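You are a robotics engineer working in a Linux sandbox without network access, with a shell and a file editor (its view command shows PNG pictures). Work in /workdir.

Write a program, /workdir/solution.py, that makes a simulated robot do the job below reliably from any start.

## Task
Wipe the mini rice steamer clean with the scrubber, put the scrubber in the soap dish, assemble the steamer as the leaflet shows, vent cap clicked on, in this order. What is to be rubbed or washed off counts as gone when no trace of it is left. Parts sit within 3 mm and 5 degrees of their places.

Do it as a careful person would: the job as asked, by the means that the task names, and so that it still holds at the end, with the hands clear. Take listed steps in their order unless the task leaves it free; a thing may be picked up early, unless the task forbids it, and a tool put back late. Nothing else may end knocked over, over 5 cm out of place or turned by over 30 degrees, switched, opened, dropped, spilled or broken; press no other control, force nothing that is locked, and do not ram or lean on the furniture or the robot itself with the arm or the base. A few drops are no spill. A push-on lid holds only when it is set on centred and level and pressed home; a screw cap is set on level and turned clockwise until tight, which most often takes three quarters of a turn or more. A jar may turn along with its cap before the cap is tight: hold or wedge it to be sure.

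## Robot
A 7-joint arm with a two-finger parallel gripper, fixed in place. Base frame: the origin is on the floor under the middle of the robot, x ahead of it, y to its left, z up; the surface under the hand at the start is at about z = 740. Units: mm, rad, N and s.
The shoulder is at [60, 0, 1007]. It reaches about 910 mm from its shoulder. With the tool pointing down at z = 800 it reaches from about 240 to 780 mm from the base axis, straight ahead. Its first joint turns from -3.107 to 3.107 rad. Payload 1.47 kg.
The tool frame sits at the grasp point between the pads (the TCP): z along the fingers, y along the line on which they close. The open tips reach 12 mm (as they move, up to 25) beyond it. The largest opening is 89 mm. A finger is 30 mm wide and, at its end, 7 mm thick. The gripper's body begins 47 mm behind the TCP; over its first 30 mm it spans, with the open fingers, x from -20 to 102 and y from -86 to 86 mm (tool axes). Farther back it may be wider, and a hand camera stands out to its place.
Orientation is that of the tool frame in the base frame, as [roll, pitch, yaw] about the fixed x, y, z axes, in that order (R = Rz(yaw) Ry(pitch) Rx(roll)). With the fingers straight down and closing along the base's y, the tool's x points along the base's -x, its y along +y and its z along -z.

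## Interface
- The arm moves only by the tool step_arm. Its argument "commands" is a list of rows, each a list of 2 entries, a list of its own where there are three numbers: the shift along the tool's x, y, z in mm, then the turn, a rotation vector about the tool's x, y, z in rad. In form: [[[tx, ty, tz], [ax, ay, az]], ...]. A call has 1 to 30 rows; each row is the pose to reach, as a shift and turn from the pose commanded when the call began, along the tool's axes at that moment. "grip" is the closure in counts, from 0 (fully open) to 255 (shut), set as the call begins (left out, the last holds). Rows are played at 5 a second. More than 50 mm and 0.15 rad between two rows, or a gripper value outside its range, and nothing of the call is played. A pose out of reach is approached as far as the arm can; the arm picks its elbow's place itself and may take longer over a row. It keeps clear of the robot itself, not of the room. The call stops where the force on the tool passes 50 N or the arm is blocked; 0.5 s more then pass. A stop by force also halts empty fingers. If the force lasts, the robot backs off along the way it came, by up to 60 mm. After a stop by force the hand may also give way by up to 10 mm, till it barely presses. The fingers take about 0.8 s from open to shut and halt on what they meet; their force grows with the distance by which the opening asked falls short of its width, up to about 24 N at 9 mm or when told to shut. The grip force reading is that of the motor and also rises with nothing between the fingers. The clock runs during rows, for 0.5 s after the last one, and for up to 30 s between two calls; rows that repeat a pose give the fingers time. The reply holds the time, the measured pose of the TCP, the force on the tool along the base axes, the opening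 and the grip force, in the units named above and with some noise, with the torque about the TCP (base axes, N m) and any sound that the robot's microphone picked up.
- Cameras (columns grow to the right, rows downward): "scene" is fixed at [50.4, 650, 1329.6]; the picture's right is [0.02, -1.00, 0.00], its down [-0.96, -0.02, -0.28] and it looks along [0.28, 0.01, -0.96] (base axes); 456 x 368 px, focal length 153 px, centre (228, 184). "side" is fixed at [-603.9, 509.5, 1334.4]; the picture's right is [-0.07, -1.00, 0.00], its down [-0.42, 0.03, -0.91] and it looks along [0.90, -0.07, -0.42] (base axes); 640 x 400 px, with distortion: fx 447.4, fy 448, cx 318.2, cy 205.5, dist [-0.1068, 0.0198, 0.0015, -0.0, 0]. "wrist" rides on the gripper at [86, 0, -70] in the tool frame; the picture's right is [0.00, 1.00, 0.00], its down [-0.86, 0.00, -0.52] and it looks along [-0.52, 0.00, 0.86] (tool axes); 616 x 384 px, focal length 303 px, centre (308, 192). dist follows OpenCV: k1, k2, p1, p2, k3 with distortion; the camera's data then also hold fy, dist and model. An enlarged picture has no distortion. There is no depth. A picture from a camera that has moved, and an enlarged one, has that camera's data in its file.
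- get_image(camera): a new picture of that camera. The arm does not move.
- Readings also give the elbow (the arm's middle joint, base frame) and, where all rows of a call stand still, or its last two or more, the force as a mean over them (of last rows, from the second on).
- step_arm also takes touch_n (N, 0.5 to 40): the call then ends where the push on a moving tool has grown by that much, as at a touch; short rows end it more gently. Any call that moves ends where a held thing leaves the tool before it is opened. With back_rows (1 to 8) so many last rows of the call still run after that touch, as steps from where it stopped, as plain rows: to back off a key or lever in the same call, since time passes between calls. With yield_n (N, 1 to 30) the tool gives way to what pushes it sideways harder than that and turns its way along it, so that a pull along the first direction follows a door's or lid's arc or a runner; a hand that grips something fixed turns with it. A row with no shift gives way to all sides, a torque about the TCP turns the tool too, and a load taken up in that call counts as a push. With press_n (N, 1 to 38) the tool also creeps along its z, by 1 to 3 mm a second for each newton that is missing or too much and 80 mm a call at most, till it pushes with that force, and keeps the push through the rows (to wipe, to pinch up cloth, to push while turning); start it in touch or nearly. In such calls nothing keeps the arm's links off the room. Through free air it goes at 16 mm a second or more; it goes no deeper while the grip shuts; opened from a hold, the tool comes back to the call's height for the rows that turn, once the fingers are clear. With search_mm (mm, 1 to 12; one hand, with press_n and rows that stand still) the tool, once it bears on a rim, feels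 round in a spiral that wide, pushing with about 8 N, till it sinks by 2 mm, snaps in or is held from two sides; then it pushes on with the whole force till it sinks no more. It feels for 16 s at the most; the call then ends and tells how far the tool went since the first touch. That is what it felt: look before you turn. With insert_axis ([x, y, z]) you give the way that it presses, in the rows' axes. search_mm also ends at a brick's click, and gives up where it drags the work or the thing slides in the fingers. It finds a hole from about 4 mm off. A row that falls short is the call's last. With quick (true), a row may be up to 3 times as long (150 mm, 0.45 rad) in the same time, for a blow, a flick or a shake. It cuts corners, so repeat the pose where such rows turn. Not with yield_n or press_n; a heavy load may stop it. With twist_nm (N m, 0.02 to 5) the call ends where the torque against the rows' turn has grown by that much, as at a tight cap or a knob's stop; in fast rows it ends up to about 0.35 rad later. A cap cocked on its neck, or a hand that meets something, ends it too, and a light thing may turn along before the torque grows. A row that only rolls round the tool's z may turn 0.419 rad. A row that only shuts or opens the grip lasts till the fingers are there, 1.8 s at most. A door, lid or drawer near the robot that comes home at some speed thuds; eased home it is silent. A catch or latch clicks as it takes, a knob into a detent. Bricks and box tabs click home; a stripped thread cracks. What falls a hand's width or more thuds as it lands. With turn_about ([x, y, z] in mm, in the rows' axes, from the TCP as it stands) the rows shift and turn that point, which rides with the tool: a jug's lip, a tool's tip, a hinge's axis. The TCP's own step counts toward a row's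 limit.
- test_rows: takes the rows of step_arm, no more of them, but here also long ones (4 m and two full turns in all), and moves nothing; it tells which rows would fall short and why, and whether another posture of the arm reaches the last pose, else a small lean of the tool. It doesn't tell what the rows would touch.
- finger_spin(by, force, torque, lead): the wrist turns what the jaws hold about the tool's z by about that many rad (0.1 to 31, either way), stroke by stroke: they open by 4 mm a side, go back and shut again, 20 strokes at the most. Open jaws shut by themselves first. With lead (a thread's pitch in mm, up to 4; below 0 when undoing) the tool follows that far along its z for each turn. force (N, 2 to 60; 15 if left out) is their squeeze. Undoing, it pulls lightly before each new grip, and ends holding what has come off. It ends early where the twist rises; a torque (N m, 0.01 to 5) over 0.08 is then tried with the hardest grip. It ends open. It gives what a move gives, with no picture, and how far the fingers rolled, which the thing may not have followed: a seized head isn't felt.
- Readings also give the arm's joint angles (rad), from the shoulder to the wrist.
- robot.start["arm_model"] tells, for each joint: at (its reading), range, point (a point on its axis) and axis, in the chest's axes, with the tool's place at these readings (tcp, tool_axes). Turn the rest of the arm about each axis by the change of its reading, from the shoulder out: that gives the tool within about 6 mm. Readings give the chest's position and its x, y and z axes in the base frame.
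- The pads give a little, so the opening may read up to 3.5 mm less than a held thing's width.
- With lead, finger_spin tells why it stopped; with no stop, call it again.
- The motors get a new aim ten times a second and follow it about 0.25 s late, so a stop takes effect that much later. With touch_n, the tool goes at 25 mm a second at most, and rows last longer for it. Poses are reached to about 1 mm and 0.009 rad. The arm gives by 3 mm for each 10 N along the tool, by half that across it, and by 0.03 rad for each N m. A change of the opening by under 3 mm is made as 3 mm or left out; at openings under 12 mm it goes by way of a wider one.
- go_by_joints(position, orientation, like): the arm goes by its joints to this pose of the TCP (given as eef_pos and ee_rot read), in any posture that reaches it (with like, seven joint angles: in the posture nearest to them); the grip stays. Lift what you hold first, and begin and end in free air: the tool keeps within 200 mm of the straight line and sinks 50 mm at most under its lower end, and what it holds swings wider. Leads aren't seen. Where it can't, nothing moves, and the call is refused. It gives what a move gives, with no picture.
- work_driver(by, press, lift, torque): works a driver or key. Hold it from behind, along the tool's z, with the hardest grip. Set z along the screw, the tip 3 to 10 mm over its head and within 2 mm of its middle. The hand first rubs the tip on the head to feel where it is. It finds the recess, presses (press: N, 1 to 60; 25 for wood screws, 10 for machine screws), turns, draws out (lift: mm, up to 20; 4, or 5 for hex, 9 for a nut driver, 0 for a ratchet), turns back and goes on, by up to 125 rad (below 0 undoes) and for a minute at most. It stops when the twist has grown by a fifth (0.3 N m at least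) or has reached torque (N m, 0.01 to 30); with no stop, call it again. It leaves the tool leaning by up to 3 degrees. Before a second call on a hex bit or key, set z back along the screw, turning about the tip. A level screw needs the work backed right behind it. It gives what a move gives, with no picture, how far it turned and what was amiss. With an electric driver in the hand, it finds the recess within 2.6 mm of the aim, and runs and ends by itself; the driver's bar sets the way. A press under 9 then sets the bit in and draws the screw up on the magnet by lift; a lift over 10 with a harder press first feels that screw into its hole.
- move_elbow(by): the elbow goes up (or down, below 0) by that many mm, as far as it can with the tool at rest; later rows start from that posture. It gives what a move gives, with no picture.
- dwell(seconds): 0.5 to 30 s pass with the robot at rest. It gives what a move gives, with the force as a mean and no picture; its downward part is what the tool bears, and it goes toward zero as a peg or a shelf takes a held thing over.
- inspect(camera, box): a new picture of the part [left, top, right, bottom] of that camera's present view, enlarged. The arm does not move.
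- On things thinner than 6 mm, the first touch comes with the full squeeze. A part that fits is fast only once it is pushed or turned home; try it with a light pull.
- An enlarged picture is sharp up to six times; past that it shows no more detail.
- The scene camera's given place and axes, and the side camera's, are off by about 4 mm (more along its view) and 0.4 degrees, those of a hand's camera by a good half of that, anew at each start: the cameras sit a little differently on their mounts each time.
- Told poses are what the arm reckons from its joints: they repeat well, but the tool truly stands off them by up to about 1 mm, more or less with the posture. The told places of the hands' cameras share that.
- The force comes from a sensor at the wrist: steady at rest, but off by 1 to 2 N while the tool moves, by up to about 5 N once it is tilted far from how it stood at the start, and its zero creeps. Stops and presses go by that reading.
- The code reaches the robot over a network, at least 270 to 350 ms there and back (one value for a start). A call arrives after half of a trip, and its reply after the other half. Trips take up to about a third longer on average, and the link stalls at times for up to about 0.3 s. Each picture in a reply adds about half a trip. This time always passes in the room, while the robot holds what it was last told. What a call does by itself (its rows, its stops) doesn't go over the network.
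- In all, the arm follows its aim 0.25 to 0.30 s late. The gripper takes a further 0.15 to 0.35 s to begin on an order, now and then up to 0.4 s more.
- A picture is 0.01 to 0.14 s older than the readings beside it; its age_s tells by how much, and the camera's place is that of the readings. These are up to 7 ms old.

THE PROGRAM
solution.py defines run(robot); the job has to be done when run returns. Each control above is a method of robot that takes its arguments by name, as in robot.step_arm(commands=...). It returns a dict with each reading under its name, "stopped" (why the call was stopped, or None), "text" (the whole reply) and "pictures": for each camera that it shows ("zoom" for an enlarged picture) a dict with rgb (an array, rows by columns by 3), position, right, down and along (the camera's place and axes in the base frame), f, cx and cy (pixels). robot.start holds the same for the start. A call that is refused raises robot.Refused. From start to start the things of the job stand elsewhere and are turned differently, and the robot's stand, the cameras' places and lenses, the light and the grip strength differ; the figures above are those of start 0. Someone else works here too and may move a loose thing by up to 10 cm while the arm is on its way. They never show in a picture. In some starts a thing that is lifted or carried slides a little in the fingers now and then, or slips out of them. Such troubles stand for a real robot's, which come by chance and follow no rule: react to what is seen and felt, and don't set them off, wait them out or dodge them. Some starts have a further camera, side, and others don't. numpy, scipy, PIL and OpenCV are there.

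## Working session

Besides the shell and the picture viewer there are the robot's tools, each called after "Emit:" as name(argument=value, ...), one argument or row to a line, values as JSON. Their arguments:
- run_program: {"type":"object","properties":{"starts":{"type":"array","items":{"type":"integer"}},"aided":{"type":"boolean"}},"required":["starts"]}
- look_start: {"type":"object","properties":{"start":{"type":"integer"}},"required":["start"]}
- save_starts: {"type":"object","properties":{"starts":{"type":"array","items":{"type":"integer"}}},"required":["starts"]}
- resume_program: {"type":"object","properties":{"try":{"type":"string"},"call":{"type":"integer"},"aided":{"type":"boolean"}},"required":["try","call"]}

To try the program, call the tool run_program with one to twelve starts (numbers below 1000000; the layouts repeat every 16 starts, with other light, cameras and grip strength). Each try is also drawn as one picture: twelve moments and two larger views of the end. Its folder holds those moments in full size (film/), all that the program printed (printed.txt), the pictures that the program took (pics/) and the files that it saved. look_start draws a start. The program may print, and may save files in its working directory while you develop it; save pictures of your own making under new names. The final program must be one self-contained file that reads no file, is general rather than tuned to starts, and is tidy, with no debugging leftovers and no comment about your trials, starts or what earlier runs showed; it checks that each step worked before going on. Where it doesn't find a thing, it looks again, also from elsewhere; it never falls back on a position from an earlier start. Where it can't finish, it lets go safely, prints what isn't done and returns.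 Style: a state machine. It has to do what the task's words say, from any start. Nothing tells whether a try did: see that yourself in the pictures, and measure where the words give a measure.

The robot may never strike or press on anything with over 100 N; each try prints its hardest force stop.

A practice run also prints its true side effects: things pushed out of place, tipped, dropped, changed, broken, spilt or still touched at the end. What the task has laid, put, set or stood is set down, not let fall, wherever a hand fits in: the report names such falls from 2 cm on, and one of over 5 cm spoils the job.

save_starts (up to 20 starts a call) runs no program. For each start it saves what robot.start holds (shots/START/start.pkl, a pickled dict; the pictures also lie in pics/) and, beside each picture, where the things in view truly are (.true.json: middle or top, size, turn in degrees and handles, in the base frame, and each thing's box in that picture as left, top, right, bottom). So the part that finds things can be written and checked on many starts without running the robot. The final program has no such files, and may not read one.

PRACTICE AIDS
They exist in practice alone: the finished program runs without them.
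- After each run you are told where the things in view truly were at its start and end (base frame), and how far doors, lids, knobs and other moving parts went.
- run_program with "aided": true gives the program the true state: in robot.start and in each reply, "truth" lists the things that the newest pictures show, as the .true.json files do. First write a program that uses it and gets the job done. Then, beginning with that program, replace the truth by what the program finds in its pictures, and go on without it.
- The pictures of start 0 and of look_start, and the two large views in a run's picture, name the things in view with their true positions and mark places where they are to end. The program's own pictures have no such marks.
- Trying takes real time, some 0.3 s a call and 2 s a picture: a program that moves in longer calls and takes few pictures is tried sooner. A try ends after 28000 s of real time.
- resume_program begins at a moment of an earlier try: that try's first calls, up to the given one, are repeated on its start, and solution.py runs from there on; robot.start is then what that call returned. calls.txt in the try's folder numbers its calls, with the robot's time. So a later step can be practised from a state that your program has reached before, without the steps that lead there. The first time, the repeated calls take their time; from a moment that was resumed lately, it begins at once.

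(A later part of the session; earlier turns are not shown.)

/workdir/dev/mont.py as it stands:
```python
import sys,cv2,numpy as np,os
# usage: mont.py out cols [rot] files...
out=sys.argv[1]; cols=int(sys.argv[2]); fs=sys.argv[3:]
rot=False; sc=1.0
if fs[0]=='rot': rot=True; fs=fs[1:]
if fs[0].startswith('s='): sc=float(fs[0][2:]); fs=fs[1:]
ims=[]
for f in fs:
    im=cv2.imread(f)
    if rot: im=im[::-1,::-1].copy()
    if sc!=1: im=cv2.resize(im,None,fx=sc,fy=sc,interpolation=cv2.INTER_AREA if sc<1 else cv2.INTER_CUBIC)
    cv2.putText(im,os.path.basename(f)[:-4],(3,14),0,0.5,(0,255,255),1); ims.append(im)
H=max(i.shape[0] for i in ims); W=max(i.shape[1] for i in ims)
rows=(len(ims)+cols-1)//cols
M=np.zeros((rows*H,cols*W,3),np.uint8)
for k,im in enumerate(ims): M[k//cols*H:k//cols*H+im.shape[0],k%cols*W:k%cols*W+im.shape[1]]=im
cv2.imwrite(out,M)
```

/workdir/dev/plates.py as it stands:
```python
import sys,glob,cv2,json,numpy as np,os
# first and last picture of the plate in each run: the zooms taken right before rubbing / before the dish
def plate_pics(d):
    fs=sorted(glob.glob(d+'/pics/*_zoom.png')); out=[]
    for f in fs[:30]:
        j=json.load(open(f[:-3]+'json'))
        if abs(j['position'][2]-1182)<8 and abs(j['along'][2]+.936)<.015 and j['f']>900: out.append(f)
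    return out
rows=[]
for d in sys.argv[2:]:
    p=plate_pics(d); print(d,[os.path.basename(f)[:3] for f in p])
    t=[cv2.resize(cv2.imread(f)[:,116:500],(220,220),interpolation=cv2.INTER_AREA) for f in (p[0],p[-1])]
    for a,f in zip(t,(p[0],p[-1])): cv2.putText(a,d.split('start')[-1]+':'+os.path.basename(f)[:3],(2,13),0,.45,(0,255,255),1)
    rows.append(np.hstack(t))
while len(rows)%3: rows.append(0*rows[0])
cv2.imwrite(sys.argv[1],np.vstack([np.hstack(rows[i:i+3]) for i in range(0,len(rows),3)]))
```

Emit:
run_program(
  starts=[48003,96004,11205,60806,720019,256020,384037,512054,131079,864009,42417,928013],
  aided=false,
)

```text
start 48003: the program ran to its end; ended at 789 s after 426 calls; force stops 0; side effects: none; picture: runs/051_start48003/film.png
truly, at the start (base frame, mm): scrubber middle [369.0, 650.0, 809.0], turned 137.0 degrees; mini rice steamer middle [424.0, 438.0, 812.0], turned -45.0 degrees; wand dish top [304.0, 305.0, 744.0], turned 162.0 degrees; mini steamer pot middle [176.0, 511.0, 787.0], turned 137.0 degrees; steam basket middle [580.0, 64.0, 761.0], turned 133.0 degrees; sealing ring middle [649.0, 257.0, 752.0], turned 133.0 degrees; mini steamer lid middle [221.0, 701.0, 776.0], turned 75.0 degrees; steam valve middle [96.0, 630.0, 754.0], turned 137.0 degrees; drip cup middle [400.0, 228.0, 764.0], turned -140.0 degrees; paddle holder middle [45.0, 570.0, 771.0], turned 32.0 degrees; mini rice paddle middle [743.0, 153.0, 750.0], turned 81.0 degrees; vent cap middle [481.0, 131.0, 757.0], turned -14.0 degrees; soap dish middle [304.0, 305.0, 747.0], turned 162.0 degrees; dish tray middle [615.0, 171.0, 746.0], turned -47.0 degrees
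truly, at the end (base frame, mm): scrubber middle [305.0, 305.0, 809.0], turned -151.0 degrees; mini rice steamer middle [424.0, 438.0, 812.0], turned -45.0 degrees; wand dish top [305.0, 305.0, 744.0], turned 162.0 degrees; mini steamer pot middle [421.0, 440.0, 829.0], turned 61.0 degrees; steam basket middle [422.0, 441.0, 858.0], turned 178.0 degrees; sealing ring middle [421.0, 440.0, 870.0], turned 161.0 degrees; mini steamer lid middle [427.0, 444.0, 903.0], turned -45.0 degrees; steam valve middle [451.0, 469.0, 911.0], turned 90.0 degrees; drip cup middle [497.0, 364.0, 824.0], turned 135.0 degrees; paddle holder middle [345.0, 516.0, 823.0], turned -45.0 degrees; mini rice paddle middle [342.0, 519.0, 880.0], turned -46.0 degrees; vent cap middle [451.0, 469.0, 915.0], turned 1.0 degrees; dish tray middle [200.0, 618.0, 746.0], turned -43.0 degrees; soap dish middle [305.0, 305.0, 747.0], turned 162.0 degrees; leaflet middle [677.0, 740.0, 873.0], turned -43.0 degrees
The steamer is clean and assembled.

start 96004: the program ran to its end; ended at 823 s after 425 calls; force stops 0; side effects: none; picture: runs/051_start96004/film.png
truly, at the start (base frame, mm): scrubber middle [338.0, 627.0, 809.0], turned 131.0 degrees; mini rice steamer middle [419.0, 446.0, 812.0], turned -46.0 degrees; wand dish top [342.0, 274.0, 744.0], turned 156.0 degrees; mini steamer pot middle [131.0, 510.0, 787.0], turned 131.0 degrees; steam basket middle [571.0, 83.0, 761.0], turned 135.0 degrees; sealing ring middle [631.0, 278.0, 752.0], turned 135.0 degrees; mini steamer lid middle [196.0, 694.0, 776.0], turned 69.0 degrees; steam valve middle [64.0, 638.0, 754.0], turned 131.0 degrees; drip cup middle [448.0, 158.0, 768.0], turned 35.0 degrees; paddle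 holder middle [7.0, 583.0, 771.0], turned 26.0 degrees; mini rice paddle middle [730.0, 179.0, 750.0], turned 83.0 degrees; vent cap middle [516.0, 198.0, 757.0], turned 135.0 degrees
truly, at the end (base frame, mm): scrubber middle [341.0, 274.0, 809.0], turned 27.0 degrees; mini rice steamer middle [419.0, 446.0, 812.0], turned -46.0 degrees; wand dish top [342.0, 274.0, 744.0], turned 156.0 degrees; mini steamer pot middle [417.0, 448.0, 829.0], turned 100.0 degrees; steam basket middle [419.0, 449.0, 858.0], turned 164.0 degrees; sealing ring middle [416.0, 448.0, 870.0], turned 163.0 degrees; mini steamer lid middle [422.0, 452.0, 903.0], turned -46.0 degrees; steam valve middle [448.0, 476.0, 911.0], turned 105.0 degrees; drip cup middle [491.0, 370.0, 824.0], turned -46.0 degrees; paddle holder middle [343.0, 525.0, 823.0], turned -46.0 degrees; mini rice paddle middle [341.0, 528.0, 880.0], turned -46.0 degrees; vent cap middle [448.0, 476.0, 915.0], turned 164.0 degrees; dish tray middle [167.0, 614.0, 746.0], turned -49.0 degrees; soap dish middle [342.0, 274.0, 747.0], turned 156.0 degrees
The steamer is clean and assembled.

start 11205: the program ran to its end; ended at 791 s after 427 calls; force stops 0; side effects: none; picture: runs/051_start11205/film.png
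truly, at the start (base frame, mm): scrubber middle [541.0, 105.0, 809.0], turned 91.0 degrees; mini rice steamer middle [451.0, -85.0, 812.0], turned -92.0 degrees; wand dish top [276.0, -47.0, 744.0], turned -76.0 degrees; mini steamer pot middle [307.0, 149.0, 787.0], turned 91.0 degrees; steam basket middle [327.0, -448.0, 761.0], turned 87.0 degrees; sealing ring middle [513.0, -363.0, 752.0], turned 87.0 degrees; mini steamer lid middle [476.0, 248.0, 776.0], turned 29.0 degrees; steam valve middle [338.0, 290.0, 754.0], turned 91.0 degrees; drip cup middle [296.0, -197.0, 764.0], turned 99.0 degrees; paddle holder middle [260.0, 285.0, 771.0], turned -14.0 degrees; mini rice paddle middle [505.0, -503.0, 750.0], turned 36.0 degrees; vent cap middle [350.0, -333.0, 757.0], turned -126.0 degrees
truly, at the end (base frame, mm): scrubber middle [276.0, -48.0, 809.0], turned -61.0 degrees; mini rice steamer middle [451.0, -85.0, 812.0], turned -92.0 degrees; wand dish top [276.0, -47.0, 744.0], turned -76.0 degrees; mini steamer pot middle [450.0, -83.0, 829.0], turned 13.0 degrees; steam basket middle [451.0, -82.0, 858.0], turned 130.0 degrees; sealing ring middle [451.0, -83.0, 870.0], turned 113.0 degrees; mini steamer lid middle [458.0, -83.0, 903.0], turned -92.0 degrees; steam valve middle [493.0, -85.0, 911.0], turned 28.0 degrees; drip cup middle [447.0, -190.0, 824.0], turned 88.0 degrees; paddle holder middle [453.0, 25.0, 823.0], turned -91.0 degrees; mini rice paddle middle [455.0, 29.0, 880.0], turned -91.0 degrees; vent cap middle [493.0, -85.0, 915.0], turned -98.0 degrees; dish tray middle [401.0, 206.0, 746.0], turned -89.0 degrees; soap dish middle [276.0, -47.0, 747.0], turned -76.0 degrees; leaflet middle [774.0, -77.0, 873.0], turned -91.0 degrees
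The steamer is clean and assembled.

start 60806: the program ran to its end; ended at 796 s after 418 calls; force stops 0; side effects: none; picture: runs/051_start60806/film.png
truly, at the start (base frame, mm): scrubber middle [546.0, 150.0, 809.0], turned 88.0 degrees; mini rice steamer middle [472.0, -35.0, 812.0], turned -87.0 degrees; wand dish top [280.0, -13.0, 744.0], turned -15.0 degrees; mini steamer pot middle [315.0, 207.0, 787.0], turned 88.0 degrees; steam basket middle [330.0, -399.0, 761.0], turned 85.0 degrees; sealing ring middle [519.0, -320.0, 752.0], turned 85.0 degrees; mini steamer lid middle [489.0, 296.0, 776.0], turned 26.0 degrees; steam valve middle [354.0, 345.0, 754.0], turned 88.0 degrees; drip cup middle [322.0, -233.0, 768.0], turned 52.0 degrees; paddle holder middle [275.0, 345.0, 771.0], turned -17.0 degrees; mini rice paddle middle [507.0, -459.0, 750.0], turned 33.0 degrees; vent cap middle [383.0, -283.0, 757.0], turned 85.0 degrees; dish tray middle [432.0, -352.0, 746.0], turned -95.0 degrees
truly, at the end (base frame, mm): scrubber middle [280.0, -13.0, 809.0], turned 134.0 degrees; mini rice steamer middle [472.0, -35.0, 812.0], turned -87.0 degrees; wand dish top [280.0, -13.0, 744.0], turned -15.0 degrees; mini steamer pot middle [471.0, -31.0, 829.0], turned 2.0 degrees; steam basket middle [472.0, -30.0, 858.0], turned 133.0 degrees; sealing ring middle [471.0, -32.0, 870.0], turned 117.0 degrees; mini steamer lid middle [478.0, -33.0, 903.0], turned -88.0 degrees; steam valve middle [514.0, -31.0, 911.0], turned 33.0 degrees; drip cup middle [476.0, -139.0, 824.0], turned 93.0 degrees; paddle holder middle [467.0, 75.0, 823.0], turned -87.0 degrees; mini rice paddle middle [468.0, 80.0, 880.0], turned -87.0 degrees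; vent cap middle [514.0, -31.0, 916.0], turned 117.0 degrees; dish tray middle [413.0, 258.0, 746.0], turned -92.0 degrees; soap dish middle [280.0, -13.0, 747.0], turned -15.0 degrees; leaflet middle [779.0, -21.0, 873.0], turned -79.0 degrees
The steamer is clean and assembled.

start 720019: the program ran to its end; ended at 794 s after 413 calls; force stops 0; side effects: none; picture: runs/051_start720019/film.png
truly, at the start (base frame, mm): scrubber middle [369.0, 650.0, 809.0], turned 137.0 degrees; mini rice steamer middle [424.0, 438.0, 812.0], turned -45.0 degrees; wand dish top [304.0, 305.0, 744.0], turned 162.0 degrees; mini steamer pot middle [176.0, 511.0, 787.0], turned 137.0 degrees; steam basket middle [580.0, 64.0, 761.0], turned 133.0 degrees; sealing ring middle [649.0, 257.0, 752.0], turned 133.0 degrees; mini steamer lid middle [221.0, 701.0, 776.0], turned 75.0 degrees; steam valve middle [96.0, 630.0, 754.0], turned 137.0 degrees; drip cup middle [400.0, 228.0, 764.0], turned -140.0 degrees; paddle holder middle [45.0, 570.0, 771.0], turned 32.0 degrees; mini rice paddle middle [743.0, 153.0, 750.0], turned 81.0 degrees; vent cap middle [481.0, 131.0, 757.0], turned -14.0 degrees
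truly, at the end (base frame, mm): scrubber middle [305.0, 305.0, 809.0], turned -150.0 degrees; mini rice steamer middle [424.0, 438.0, 812.0], turned -45.0 degrees; wand dish top [304.0, 305.0, 744.0], turned 162.0 degrees; mini steamer pot middle [422.0, 441.0, 829.0], turned 62.0 degrees; steam basket middle [422.0, 440.0, 858.0], turned 177.0 degrees; sealing ring middle [421.0, 441.0, 870.0], turned 162.0 degrees; mini steamer lid middle [426.0, 444.0, 903.0], turned -45.0 degrees; steam valve middle [452.0, 469.0, 911.0], turned 91.0 degrees; drip cup middle [497.0, 364.0, 824.0], turned 135.0 degrees; paddle holder middle [346.0, 515.0, 823.0], turned -45.0 degrees; mini rice paddle middle [343.0, 519.0, 880.0], turned -45.0 degrees; vent cap middle [451.0, 469.0, 916.0], turned 31.0 degrees; dish tray middle [200.0, 618.0, 746.0], turned -43.0 degrees; soap dish middle [304.0, 305.0, 747.0], turned 162.0 degrees; leaflet middle [677.0, 740.0, 873.0], turned -43.0 degrees
The steamer is clean and assembled.

start 256020: the program ran to its end; ended at 834 s after 437 calls; force stops 0; side effects: none; picture: runs/051_start256020/film.png
truly, at the start (base frame, mm): scrubber middle [338.0, 627.0, 809.0], turned 131.0 degrees; mini rice steamer middle [419.0, 446.0, 812.0], turned -46.0 degrees; wand dish top [342.0, 274.0, 744.0], turned 156.0 degrees; mini steamer pot middle [131.0, 510.0, 787.0], turned 131.0 degrees; steam basket middle [571.0, 83.0, 761.0], turned 135.0 degrees; sealing ring middle [631.0, 278.0, 752.0], turned 135.0 degrees; mini steamer lid middle [196.0, 694.0, 776.0], turned 69.0 degrees; steam valve middle [64.0, 638.0, 754.0], turned 131.0 degrees; drip cup middle [448.0, 158.0, 768.0], turned 35.0 degrees; paddle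 holder middle [7.0, 583.0, 771.0], turned 26.0 degrees; mini rice paddle middle [730.0, 179.0, 750.0], turned 83.0 degrees; vent cap middle [516.0, 198.0, 757.0], turned 135.0 degrees; soap dish middle [342.0, 274.0, 747.0], turned 156.0 degrees; dish tray middle [167.0, 614.0, 746.0], turned -49.0 degrees
truly, at the end (base frame, mm): scrubber middle [341.0, 274.0, 809.0], turned 48.0 degrees; mini rice steamer middle [419.0, 446.0, 812.0], turned -46.0 degrees; wand dish top [342.0, 274.0, 744.0], turned 156.0 degrees; mini steamer pot middle [416.0, 448.0, 829.0], turned 39.0 degrees; steam basket middle [417.0, 448.0, 858.0], turned 178.0 degrees; sealing ring middle [417.0, 447.0, 870.0], turned 179.0 degrees; mini steamer lid middle [421.0, 452.0, 903.0], turned -46.0 degrees; steam valve middle [446.0, 476.0, 911.0], turned 89.0 degrees; drip cup middle [491.0, 370.0, 824.0], turned -46.0 degrees; paddle holder middle [343.0, 525.0, 823.0], turned -46.0 degrees; mini rice paddle middle [339.0, 528.0, 880.0], turned -46.0 degrees; vent cap middle [446.0, 476.0, 915.0], turned 164.0 degrees; dish tray middle [167.0, 614.0, 746.0], turned -49.0 degrees; soap dish middle [342.0, 274.0, 747.0], turned 156.0 degrees
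pick (basket): the basket is no longer where it was
The steamer is clean and assembled.

start 384037: the program ran to its end; ended at 821 s after 431 calls; force stops 0; side effects: none; picture: runs/051_start384037/film.png
truly, at the start (base frame, mm): scrubber middle [541.0, 105.0, 809.0], turned 91.0 degrees; mini rice steamer middle [451.0, -85.0, 812.0], turned -92.0 degrees; wand dish top [276.0, -47.0, 744.0], turned -76.0 degrees; mini steamer pot middle [307.0, 149.0, 787.0], turned 91.0 degrees; steam basket middle [327.0, -447.0, 761.0], turned 87.0 degrees; sealing ring middle [513.0, -363.0, 752.0], turned 87.0 degrees; mini steamer lid middle [476.0, 248.0, 776.0], turned 29.0 degrees; steam valve middle [338.0, 290.0, 754.0], turned 91.0 degrees; drip cup middle [296.0, -197.0, 764.0], turned 99.0 degrees; paddle holder middle [260.0, 285.0, 771.0], turned -14.0 degrees; mini rice paddle middle [505.0, -503.0, 750.0], turned 36.0 degrees; vent cap middle [350.0, -333.0, 757.0], turned -126.0 degrees; dish tray middle [428.0, -398.0, 746.0], turned -93.0 degrees; soap dish middle [276.0, -47.0, 747.0], turned -76.0 degrees
truly, at the end (base frame, mm): scrubber middle [277.0, -48.0, 809.0], turned -61.0 degrees; mini rice steamer middle [451.0, -85.0, 812.0], turned -92.0 degrees; wand dish top [276.0, -47.0, 744.0], turned -76.0 degrees; mini steamer pot middle [450.0, -83.0, 829.0], turned 14.0 degrees; steam basket middle [452.0, -83.0, 858.0], turned 130.0 degrees; sealing ring middle [451.0, -82.0, 870.0], turned 115.0 degrees; mini steamer lid middle [457.0, -83.0, 903.0], turned -92.0 degrees; steam valve middle [492.0, -85.0, 911.0], turned 29.0 degrees; drip cup middle [447.0, -190.0, 824.0], turned 89.0 degrees; paddle holder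 middle [454.0, 25.0, 823.0], turned -92.0 degrees; mini rice paddle middle [453.0, 29.0, 880.0], turned -92.0 degrees; vent cap middle [492.0, -84.0, 915.0], turned -97.0 degrees; dish tray middle [401.0, 206.0, 746.0], turned -89.0 degrees; soap dish middle [276.0, -47.0, 747.0], turned -76.0 degrees; leaflet middle [774.0, -76.0, 873.0], turned -91.0 degrees
pick (pot): the pot is no longer where it was
The steamer is clean and assembled.

start 512054: the program ran to its end; ended at 785 s after 424 calls; force stops 0; side effects: none; picture: runs/051_start512054/film.png
truly, at the start (base frame, mm): scrubber middle [546.0, 150.0, 809.0], turned 88.0 degrees; mini rice steamer middle [472.0, -35.0, 812.0], turned -87.0 degrees; wand dish top [280.0, -13.0, 744.0], turned -15.0 degrees; mini steamer pot middle [315.0, 207.0, 787.0], turned 88.0 degrees; steam basket middle [330.0, -398.0, 761.0], turned 85.0 degrees; sealing ring middle [519.0, -319.0, 752.0], turned 85.0 degrees; mini steamer lid middle [489.0, 296.0, 776.0], turned 26.0 degrees; steam valve middle [354.0, 345.0, 754.0], turned 88.0 degrees; drip cup middle [322.0, -233.0, 768.0], turned 52.0 degrees; paddle holder middle [275.0, 345.0, 771.0], turned -17.0 degrees; mini rice paddle middle [507.0, -459.0, 750.0], turned 33.0 degrees; vent cap middle [383.0, -283.0, 757.0], turned 85.0 degrees; dish tray middle [433.0, -352.0, 746.0], turned -95.0 degrees; leaflet middle [779.0, -21.0, 873.0], turned -79.0 degrees
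truly, at the end (base frame, mm): scrubber middle [280.0, -12.0, 809.0], turned 134.0 degrees; mini rice steamer middle [472.0, -35.0, 812.0], turned -87.0 degrees; wand dish top [280.0, -13.0, 744.0], turned -15.0 degrees; mini steamer pot middle [471.0, -32.0, 829.0], turned 0.0 degrees; steam basket middle [472.0, -32.0, 858.0], turned 148.0 degrees; sealing ring middle [471.0, -33.0, 870.0], turned 117.0 degrees; mini steamer lid middle [479.0, -32.0, 903.0], turned -88.0 degrees; steam valve middle [514.0, -31.0, 911.0], turned 58.0 degrees; drip cup middle [476.0, -140.0, 824.0], turned 93.0 degrees; paddle holder middle [467.0, 75.0, 823.0], turned -87.0 degrees; mini rice paddle middle [467.0, 79.0, 880.0], turned -88.0 degrees; vent cap middle [514.0, -31.0, 915.0], turned 117.0 degrees; dish tray middle [413.0, 258.0, 746.0], turned -92.0 degrees; soap dish middle [280.0, -13.0, 747.0], turned -15.0 degrees; leaflet middle [779.0, -21.0, 873.0], turned -79.0 degrees
The steamer is clean and assembled.

start 131079: the program ran to its end; ended at 738 s after 408 calls; force stops 0; side effects: none; picture: runs/051_start131079/film.png
truly, at the start (base frame, mm): scrubber middle [637.0, 195.0, 809.0], turned 88.0 degrees; mini rice steamer middle [514.0, 14.0, 812.0], turned -87.0 degrees; wand dish top [347.0, 52.0, 744.0], turned -94.0 degrees; mini steamer pot middle [406.0, 251.0, 787.0], turned 88.0 degrees; steam basket middle [367.0, -349.0, 761.0], turned 90.0 degrees; sealing ring middle [548.0, -255.0, 752.0], turned 90.0 degrees; mini steamer lid middle [579.0, 341.0, 776.0], turned 26.0 degrees; steam valve middle [444.0, 390.0, 754.0], turned 88.0 degrees; drip cup middle [352.0, -122.0, 764.0], turned 137.0 degrees; paddle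 holder middle [366.0, 389.0, 771.0], turned -17.0 degrees; mini rice paddle middle [548.0, -395.0, 750.0], turned 39.0 degrees; vent cap middle [395.0, -235.0, 757.0], turned 7.0 degrees; dish tray middle [503.0, 302.0, 746.0], turned -92.0 degrees; soap dish middle [347.0, 52.0, 747.0], turned -94.0 degrees
truly, at the end (base frame, mm): scrubber middle [348.0, 52.0, 809.0], turned 130.0 degrees; mini rice steamer middle [514.0, 14.0, 812.0], turned -87.0 degrees; wand dish top [347.0, 52.0, 744.0], turned -94.0 degrees; mini steamer pot middle [514.0, 17.0, 829.0], turned 3.0 degrees; steam basket middle [514.0, 17.0, 858.0], turned 139.0 degrees; sealing ring middle [513.0, 17.0, 870.0], turned 124.0 degrees; mini steamer lid middle [521.0, 16.0, 903.0], turned -88.0 degrees; steam valve middle [556.0, 16.0, 911.0], turned 48.0 degrees; drip cup middle [520.0, -90.0, 824.0], turned 93.0 degrees; paddle holder middle [507.0, 123.0, 823.0], turned -87.0 degrees; mini rice paddle middle [507.0, 128.0, 880.0], turned -87.0 degrees; vent cap middle [556.0, 18.0, 915.0], turned 25.0 degrees; soap dish middle [347.0, 52.0, 747.0], turned -94.0 degrees; dish tray middle [503.0, 302.0, 746.0], turned -92.0 degrees; leaflet middle [842.0, -86.0, 873.0], turned -88.0 degrees
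The steamer is clean and assembled.

start 864009: the program ran to its end; ended at 858 s after 447 calls; force stops 0; side effects: none; picture: runs/051_start864009/film.png
truly, at the start (base frame, mm): scrubber middle [348.0, 634.0, 809.0], turned 133.0 degrees; mini rice steamer middle [411.0, 431.0, 812.0], turned -45.0 degrees; wand dish top [299.0, 317.0, 744.0], turned -43.0 degrees; mini steamer pot middle [145.0, 509.0, 787.0], turned 133.0 degrees; steam basket middle [571.0, 67.0, 761.0], turned 133.0 degrees; sealing ring middle [651.0, 249.0, 752.0], turned 133.0 degrees; mini steamer lid middle [204.0, 695.0, 776.0], turned 71.0 degrees; steam valve middle [74.0, 634.0, 754.0], turned 133.0 degrees; drip cup middle [442.0, 176.0, 768.0], turned 131.0 degrees; paddle holder middle [19.0, 578.0, 771.0], turned 28.0 degrees; mini rice paddle middle [734.0, 158.0, 750.0], turned 81.0 degrees; vent cap middle [521.0, 185.0, 757.0], turned 133.0 degrees; soap dish middle [299.0, 317.0, 747.0], turned -43.0 degrees; dish tray middle [177.0, 614.0, 746.0], turned -47.0 degrees
truly, at the end (base frame, mm): scrubber middle [299.0, 316.0, 809.0], turned 15.0 degrees; mini rice steamer middle [411.0, 431.0, 812.0], turned -45.0 degrees; wand dish top [299.0, 317.0, 744.0], turned -43.0 degrees; mini steamer pot middle [409.0, 433.0, 829.0], turned 59.0 degrees; steam basket middle [409.0, 433.0, 858.0], turned 162.0 degrees; sealing ring middle [408.0, 432.0, 870.0], turned 178.0 degrees; mini steamer lid middle [413.0, 437.0, 903.0], turned -44.0 degrees; steam valve middle [437.0, 463.0, 911.0], turned 91.0 degrees; drip cup middle [484.0, 357.0, 824.0], turned 135.0 degrees; paddle holder middle [332.0, 508.0, 823.0], turned -44.0 degrees;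 mini rice paddle middle [329.0, 510.0, 880.0], turned -44.0 degrees; vent cap middle [437.0, 463.0, 916.0], turned 179.0 degrees; dish tray middle [177.0, 614.0, 746.0], turned -47.0 degrees; soap dish middle [299.0, 317.0, 747.0], turned -43.0 degrees; leaflet middle [720.0, 587.0, 873.0], turned -38.0 degrees
pick (basket): the basket is no longer where it was
place (vent cap): it does not go into its place
The steamer is clean and assembled.

start 42417: the program ran to its end; ended at 783 s after 413 calls; force stops 0; side effects: none; picture: runs/051_start42417/film.png
truly, at the start (base frame, mm): scrubber middle [549.0, 252.0, 809.0], turned 85.0 degrees; mini rice steamer middle [470.0, 65.0, 812.0], turned -90.0 degrees; wand dish top [277.0, 95.0, 744.0], turned 52.0 degrees; mini steamer pot middle [322.0, 321.0, 787.0], turned 85.0 degrees; steam basket middle [330.0, -294.0, 761.0], turned 90.0 degrees; sealing ring middle [511.0, -198.0, 752.0], turned 90.0 degrees; mini steamer lid middle [500.0, 401.0, 776.0], turned 23.0 degrees; steam valve middle [368.0, 457.0, 754.0], turned 85.0 degrees; drip cup middle [286.0, -38.0, 764.0], turned -147.0 degrees; paddle holder middle [289.0, 461.0, 771.0], turned -20.0 degrees; mini rice paddle middle [511.0, -338.0, 750.0], turned 39.0 degrees; vent cap middle [373.0, -174.0, 757.0], turned 90.0 degrees; soap dish middle [277.0, 95.0, 747.0], turned 52.0 degrees
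truly, at the end (base frame, mm): scrubber middle [278.0, 95.0, 809.0], turned 126.0 degrees; mini rice steamer middle [470.0, 65.0, 812.0], turned -90.0 degrees; wand dish top [277.0, 95.0, 744.0], turned 52.0 degrees; mini steamer pot middle [469.0, 68.0, 829.0], turned -20.0 degrees; steam basket middle [469.0, 68.0, 858.0], turned 151.0 degrees; sealing ring middle [468.0, 68.0, 870.0], turned 121.0 degrees; mini steamer lid middle [476.0, 68.0, 903.0], turned -91.0 degrees; steam valve middle [511.0, 67.0, 911.0], turned 59.0 degrees; drip cup middle [469.0, -40.0, 824.0], turned -90.0 degrees; paddle holder middle [470.0, 174.0, 823.0], turned -90.0 degrees; mini rice paddle middle [469.0, 179.0, 880.0], turned -90.0 degrees; vent cap middle [511.0, 67.0, 916.0], turned 135.0 degrees; dish tray middle [422.0, 367.0, 746.0], turned -95.0 degrees; soap dish middle [277.0, 95.0, 747.0], turned 52.0 degrees; leaflet middle [773.0, 1.0, 873.0], turned -83.0 degrees
The steamer is clean and assembled.

start 928013: the program ran to its end; ended at 823 s after 436 calls; force stops 0; side effects: none; picture: runs/051_start928013/film.png
truly, at the start (base frame, mm): scrubber middle [382.0, 535.0, 809.0], turned 135.0 degrees; mini rice steamer middle [463.0, 340.0, 812.0], turned -55.0 degrees; wand dish top [316.0, 214.0, 744.0], turned 156.0 degrees; mini steamer pot middle [184.0, 403.0, 787.0], turned 135.0 degrees; steam basket middle [635.0, -48.0, 761.0], turned 137.0 degrees; sealing ring middle [688.0, 149.0, 752.0], turned 137.0 degrees; mini steamer lid middle [236.0, 591.0, 776.0], turned 73.0 degrees; steam valve middle [108.0, 525.0, 754.0], turned 135.0 degrees; drip cup middle [435.0, 108.0, 764.0], turned -100.0 degrees; paddle holder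 middle [55.0, 467.0, 771.0], turned 30.0 degrees; mini rice paddle middle [791.0, 54.0, 750.0], turned 86.0 degrees; vent cap middle [516.0, 12.0, 757.0], turned -50.0 degrees
truly, at the end (base frame, mm): scrubber middle [316.0, 214.0, 809.0], turned -10.0 degrees; mini rice steamer middle [463.0, 340.0, 812.0], turned -55.0 degrees; wand dish top [316.0, 214.0, 744.0], turned 156.0 degrees; mini steamer pot middle [461.0, 341.0, 829.0], turned 50.0 degrees; steam basket middle [461.0, 343.0, 858.0], turned 172.0 degrees; sealing ring middle [461.0, 341.0, 870.0], turned 173.0 degrees; mini steamer lid middle [467.0, 345.0, 903.0], turned -55.0 degrees; steam valve middle [496.0, 366.0, 911.0], turned 81.0 degrees; drip cup middle [522.0, 255.0, 824.0], turned 125.0 degrees; paddle holder middle [399.0, 429.0, 823.0], turned -54.0 degrees; mini rice paddle middle [397.0, 432.0, 880.0], turned -55.0 degrees; vent cap middle [495.0, 365.0, 915.0], turned 0.0 degrees; dish tray middle [212.0, 509.0, 746.0], turned -45.0 degrees; soap dish middle [316.0, 214.0, 747.0], turned 156.0 degrees; leaflet middle [740.0, 596.0, 873.0], turned -54.0 degrees
place (vent cap): it does not go into its place
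The steamer is clean and assembled.
```

```bash
cd /workdir; rm -f v/a.png; python dev/plates.py v/a.png runs/051_start* >/dev/null; for s in 864009 928013; do ls runs/051_start$s/pics | grep -v json | tr '\n' ' '; echo; done
```

```text
000_scene.png 000_side.png 000_wrist.png 005_wrist.png 009_wrist.png 013_wrist.png 020_wrist.png 024_wrist.png 028_wrist.png 032_wrist.png 036_wrist.png 040_wrist.png 044_wrist.png 051_zoom.png 054_zoom.png 063_zoom.png 068_zoom.png 069_zoom.png 074_zoom.png 088_zoom.png 089_zoom.png 094_zoom.png 108_zoom.png 109_zoom.png 113_zoom.png 115_zoom.png 118_zoom.png 119_zoom.png 125_zoom.png 133_zoom.png 136_zoom.png 142_wrist.png 147_zoom.png 148_wrist.png 152_wrist.png 153_zoom.png 160_zoom.png 166_zoom.png 169_wrist.png 176_wrist.png 182_zoom.png 185_wrist.png 190_wrist.png 196_zoom.png 197_wrist.png 200_wrist.png 201_zoom.png 206_zoom.png 213_zoom.png 216_wrist.png 221_wrist.png 227_zoom.png 228_wrist.png 231_wrist.png 232_wrist.png 237_zoom.png 243_zoom.png 246_wrist.png 251_wrist.png 258_zoom.png 259_wrist.png 262_wrist.png 263_zoom.png 271_zoom.png 277_zoom.png 280_zoom.png 290_zoom.png 295_zoom.png 296_zoom.png 299_zoom.png 300_zoom.png 306_zoom.png 311_zoom.png 314_zoom.png 319_zoom.png 325_zoom.png 326_zoom.png 329_zoom.png 330_zoom.png 335_zoom.png 336_zoom.png 339_zoom.png 340_zoom.png 357_zoom.png 361_zoom.png 366_zoom.png 371_zoom.png 372_zoom.png 375_zoom.png 376_zoom.png 382_zoom.png 389_zoom.png 392_zoom.png 397_zoom.png 404_zoom.png 405_zoom.png 408_zoom.png 409_zoom.png 414_zoom.png 421_zoom.png 424_zoom.png 429_wrist.png 434_wrist.png 444_zoom.png 447_zoom.png 454_wrist.png 463_zoom.png 464_wrist.png 467_wrist.png 468_zoom.png 485_zoom.png 495_zoom.png 
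000_scene.png 000_side.png 000_wrist.png 006_wrist.png 010_wrist.png 015_wrist.png 022_wrist.png 026_wrist.png 030_wrist.png 034_wrist.png 038_wrist.png 043_wrist.png 048_wrist.png 054_zoom.png 058_zoom.png 064_zoom.png 069_zoom.png 070_zoom.png 075_zoom.png 089_zoom.png 090_zoom.png 095_zoom.png 108_zoom.png 109_zoom.png 114_zoom.png 115_zoom.png 118_zoom.png 119_zoom.png 129_zoom.png 137_zoom.png 141_zoom.png 146_wrist.png 152_zoom.png 153_wrist.png 156_wrist.png 157_zoom.png 166_zoom.png 173_zoom.png 176_zoom.png 181_wrist.png 187_zoom.png 188_wrist.png 191_wrist.png 192_zoom.png 197_zoom.png 204_zoom.png 207_wrist.png 215_wrist.png 220_zoom.png 221_wrist.png 224_wrist.png 225_wrist.png 231_zoom.png 236_zoom.png 239_zoom.png 247_wrist.png 252_zoom.png 253_wrist.png 256_wrist.png 257_zoom.png 263_zoom.png 268_zoom.png 272_zoom.png 277_zoom.png 282_zoom.png 283_zoom.png 286_zoom.png 287_zoom.png 293_zoom.png 298_zoom.png 301_zoom.png 307_zoom.png 312_zoom.png 313_zoom.png 316_zoom.png 317_zoom.png 322_zoom.png 323_zoom.png 326_zoom.png 327_zoom.png 342_zoom.png 345_zoom.png 351_zoom.png 356_zoom.png 357_zoom.png 360_zoom.png 361_zoom.png 369_zoom.png 376_zoom.png 379_zoom.png 385_zoom.png 390_zoom.png 391_zoom.png 394_zoom.png 395_zoom.png 402_zoom.png 411_zoom.png 414_zoom.png 419_wrist.png 426_wrist.png 434_zoom.png 437_zoom.png 443_wrist.png 449_zoom.png 450_wrist.png 453_wrist.png 454_zoom.png 471_zoom.png 481_zoom.png 
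```

View /workdir/v/a.png

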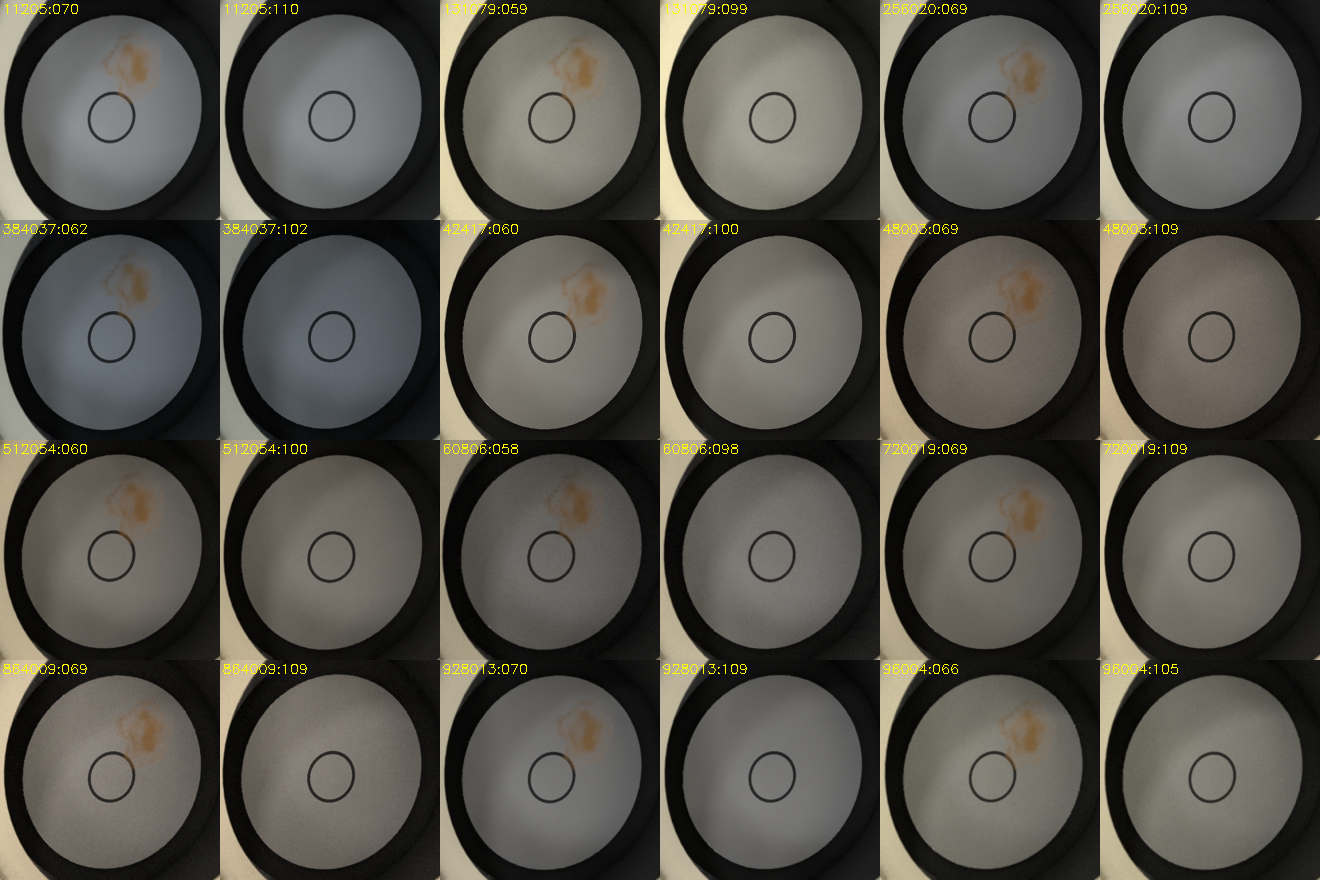

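```bash
cd /workdir; a=runs/051_start864009/pics; b=runs/051_start928013/pics; rm -f v/a.png; python dev/mont.py v/a.png 4 s=0.5 $a/329_zoom.png $a/330_zoom.png $a/339_zoom.png $a/340_zoom.png $b/316_zoom.png $b/317_zoom.png $b/326_zoom.png $b/327_zoom.png $a/495_zoom.png $b/481_zoom.png $a/376_zoom.png $b/361_zoom.png; md5sum solution.py runs/051_start864009/solution.py runs/050_start9211/solution.py
```

```text
df4c16f4016e430ca0c257ff7a3ed95e  solution.py
df4c16f4016e430ca0c257ff7a3ed95e  runs/051_start864009/solution.py
df4c16f4016e430ca0c257ff7a3ed95e  runs/050_start9211/solution.py
```

View /workdir/v/a.png

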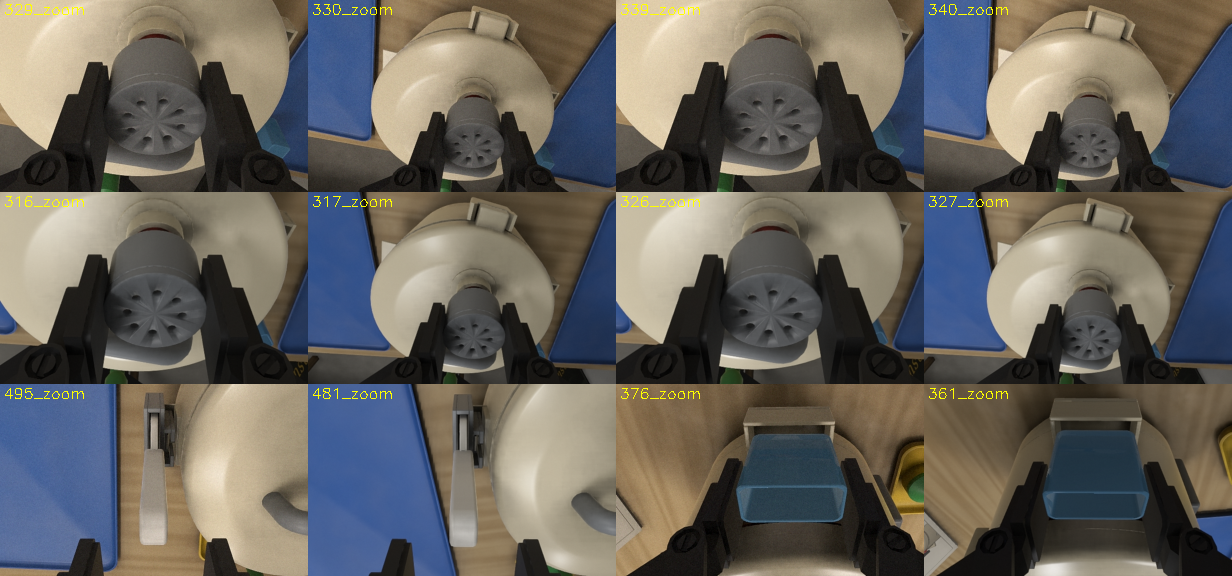

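View /workdir/runs/051_start864009/film.png

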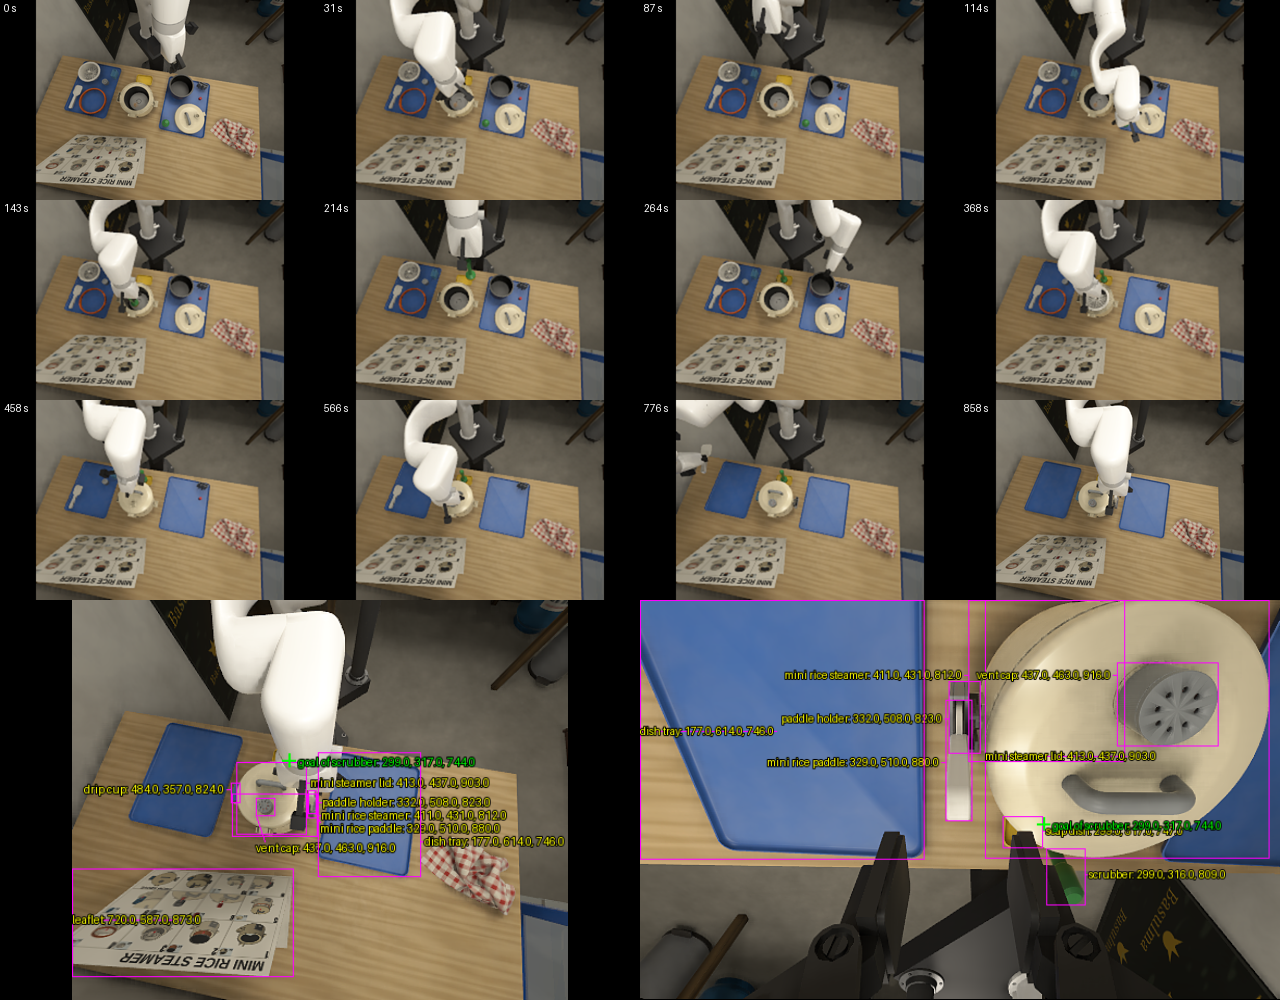

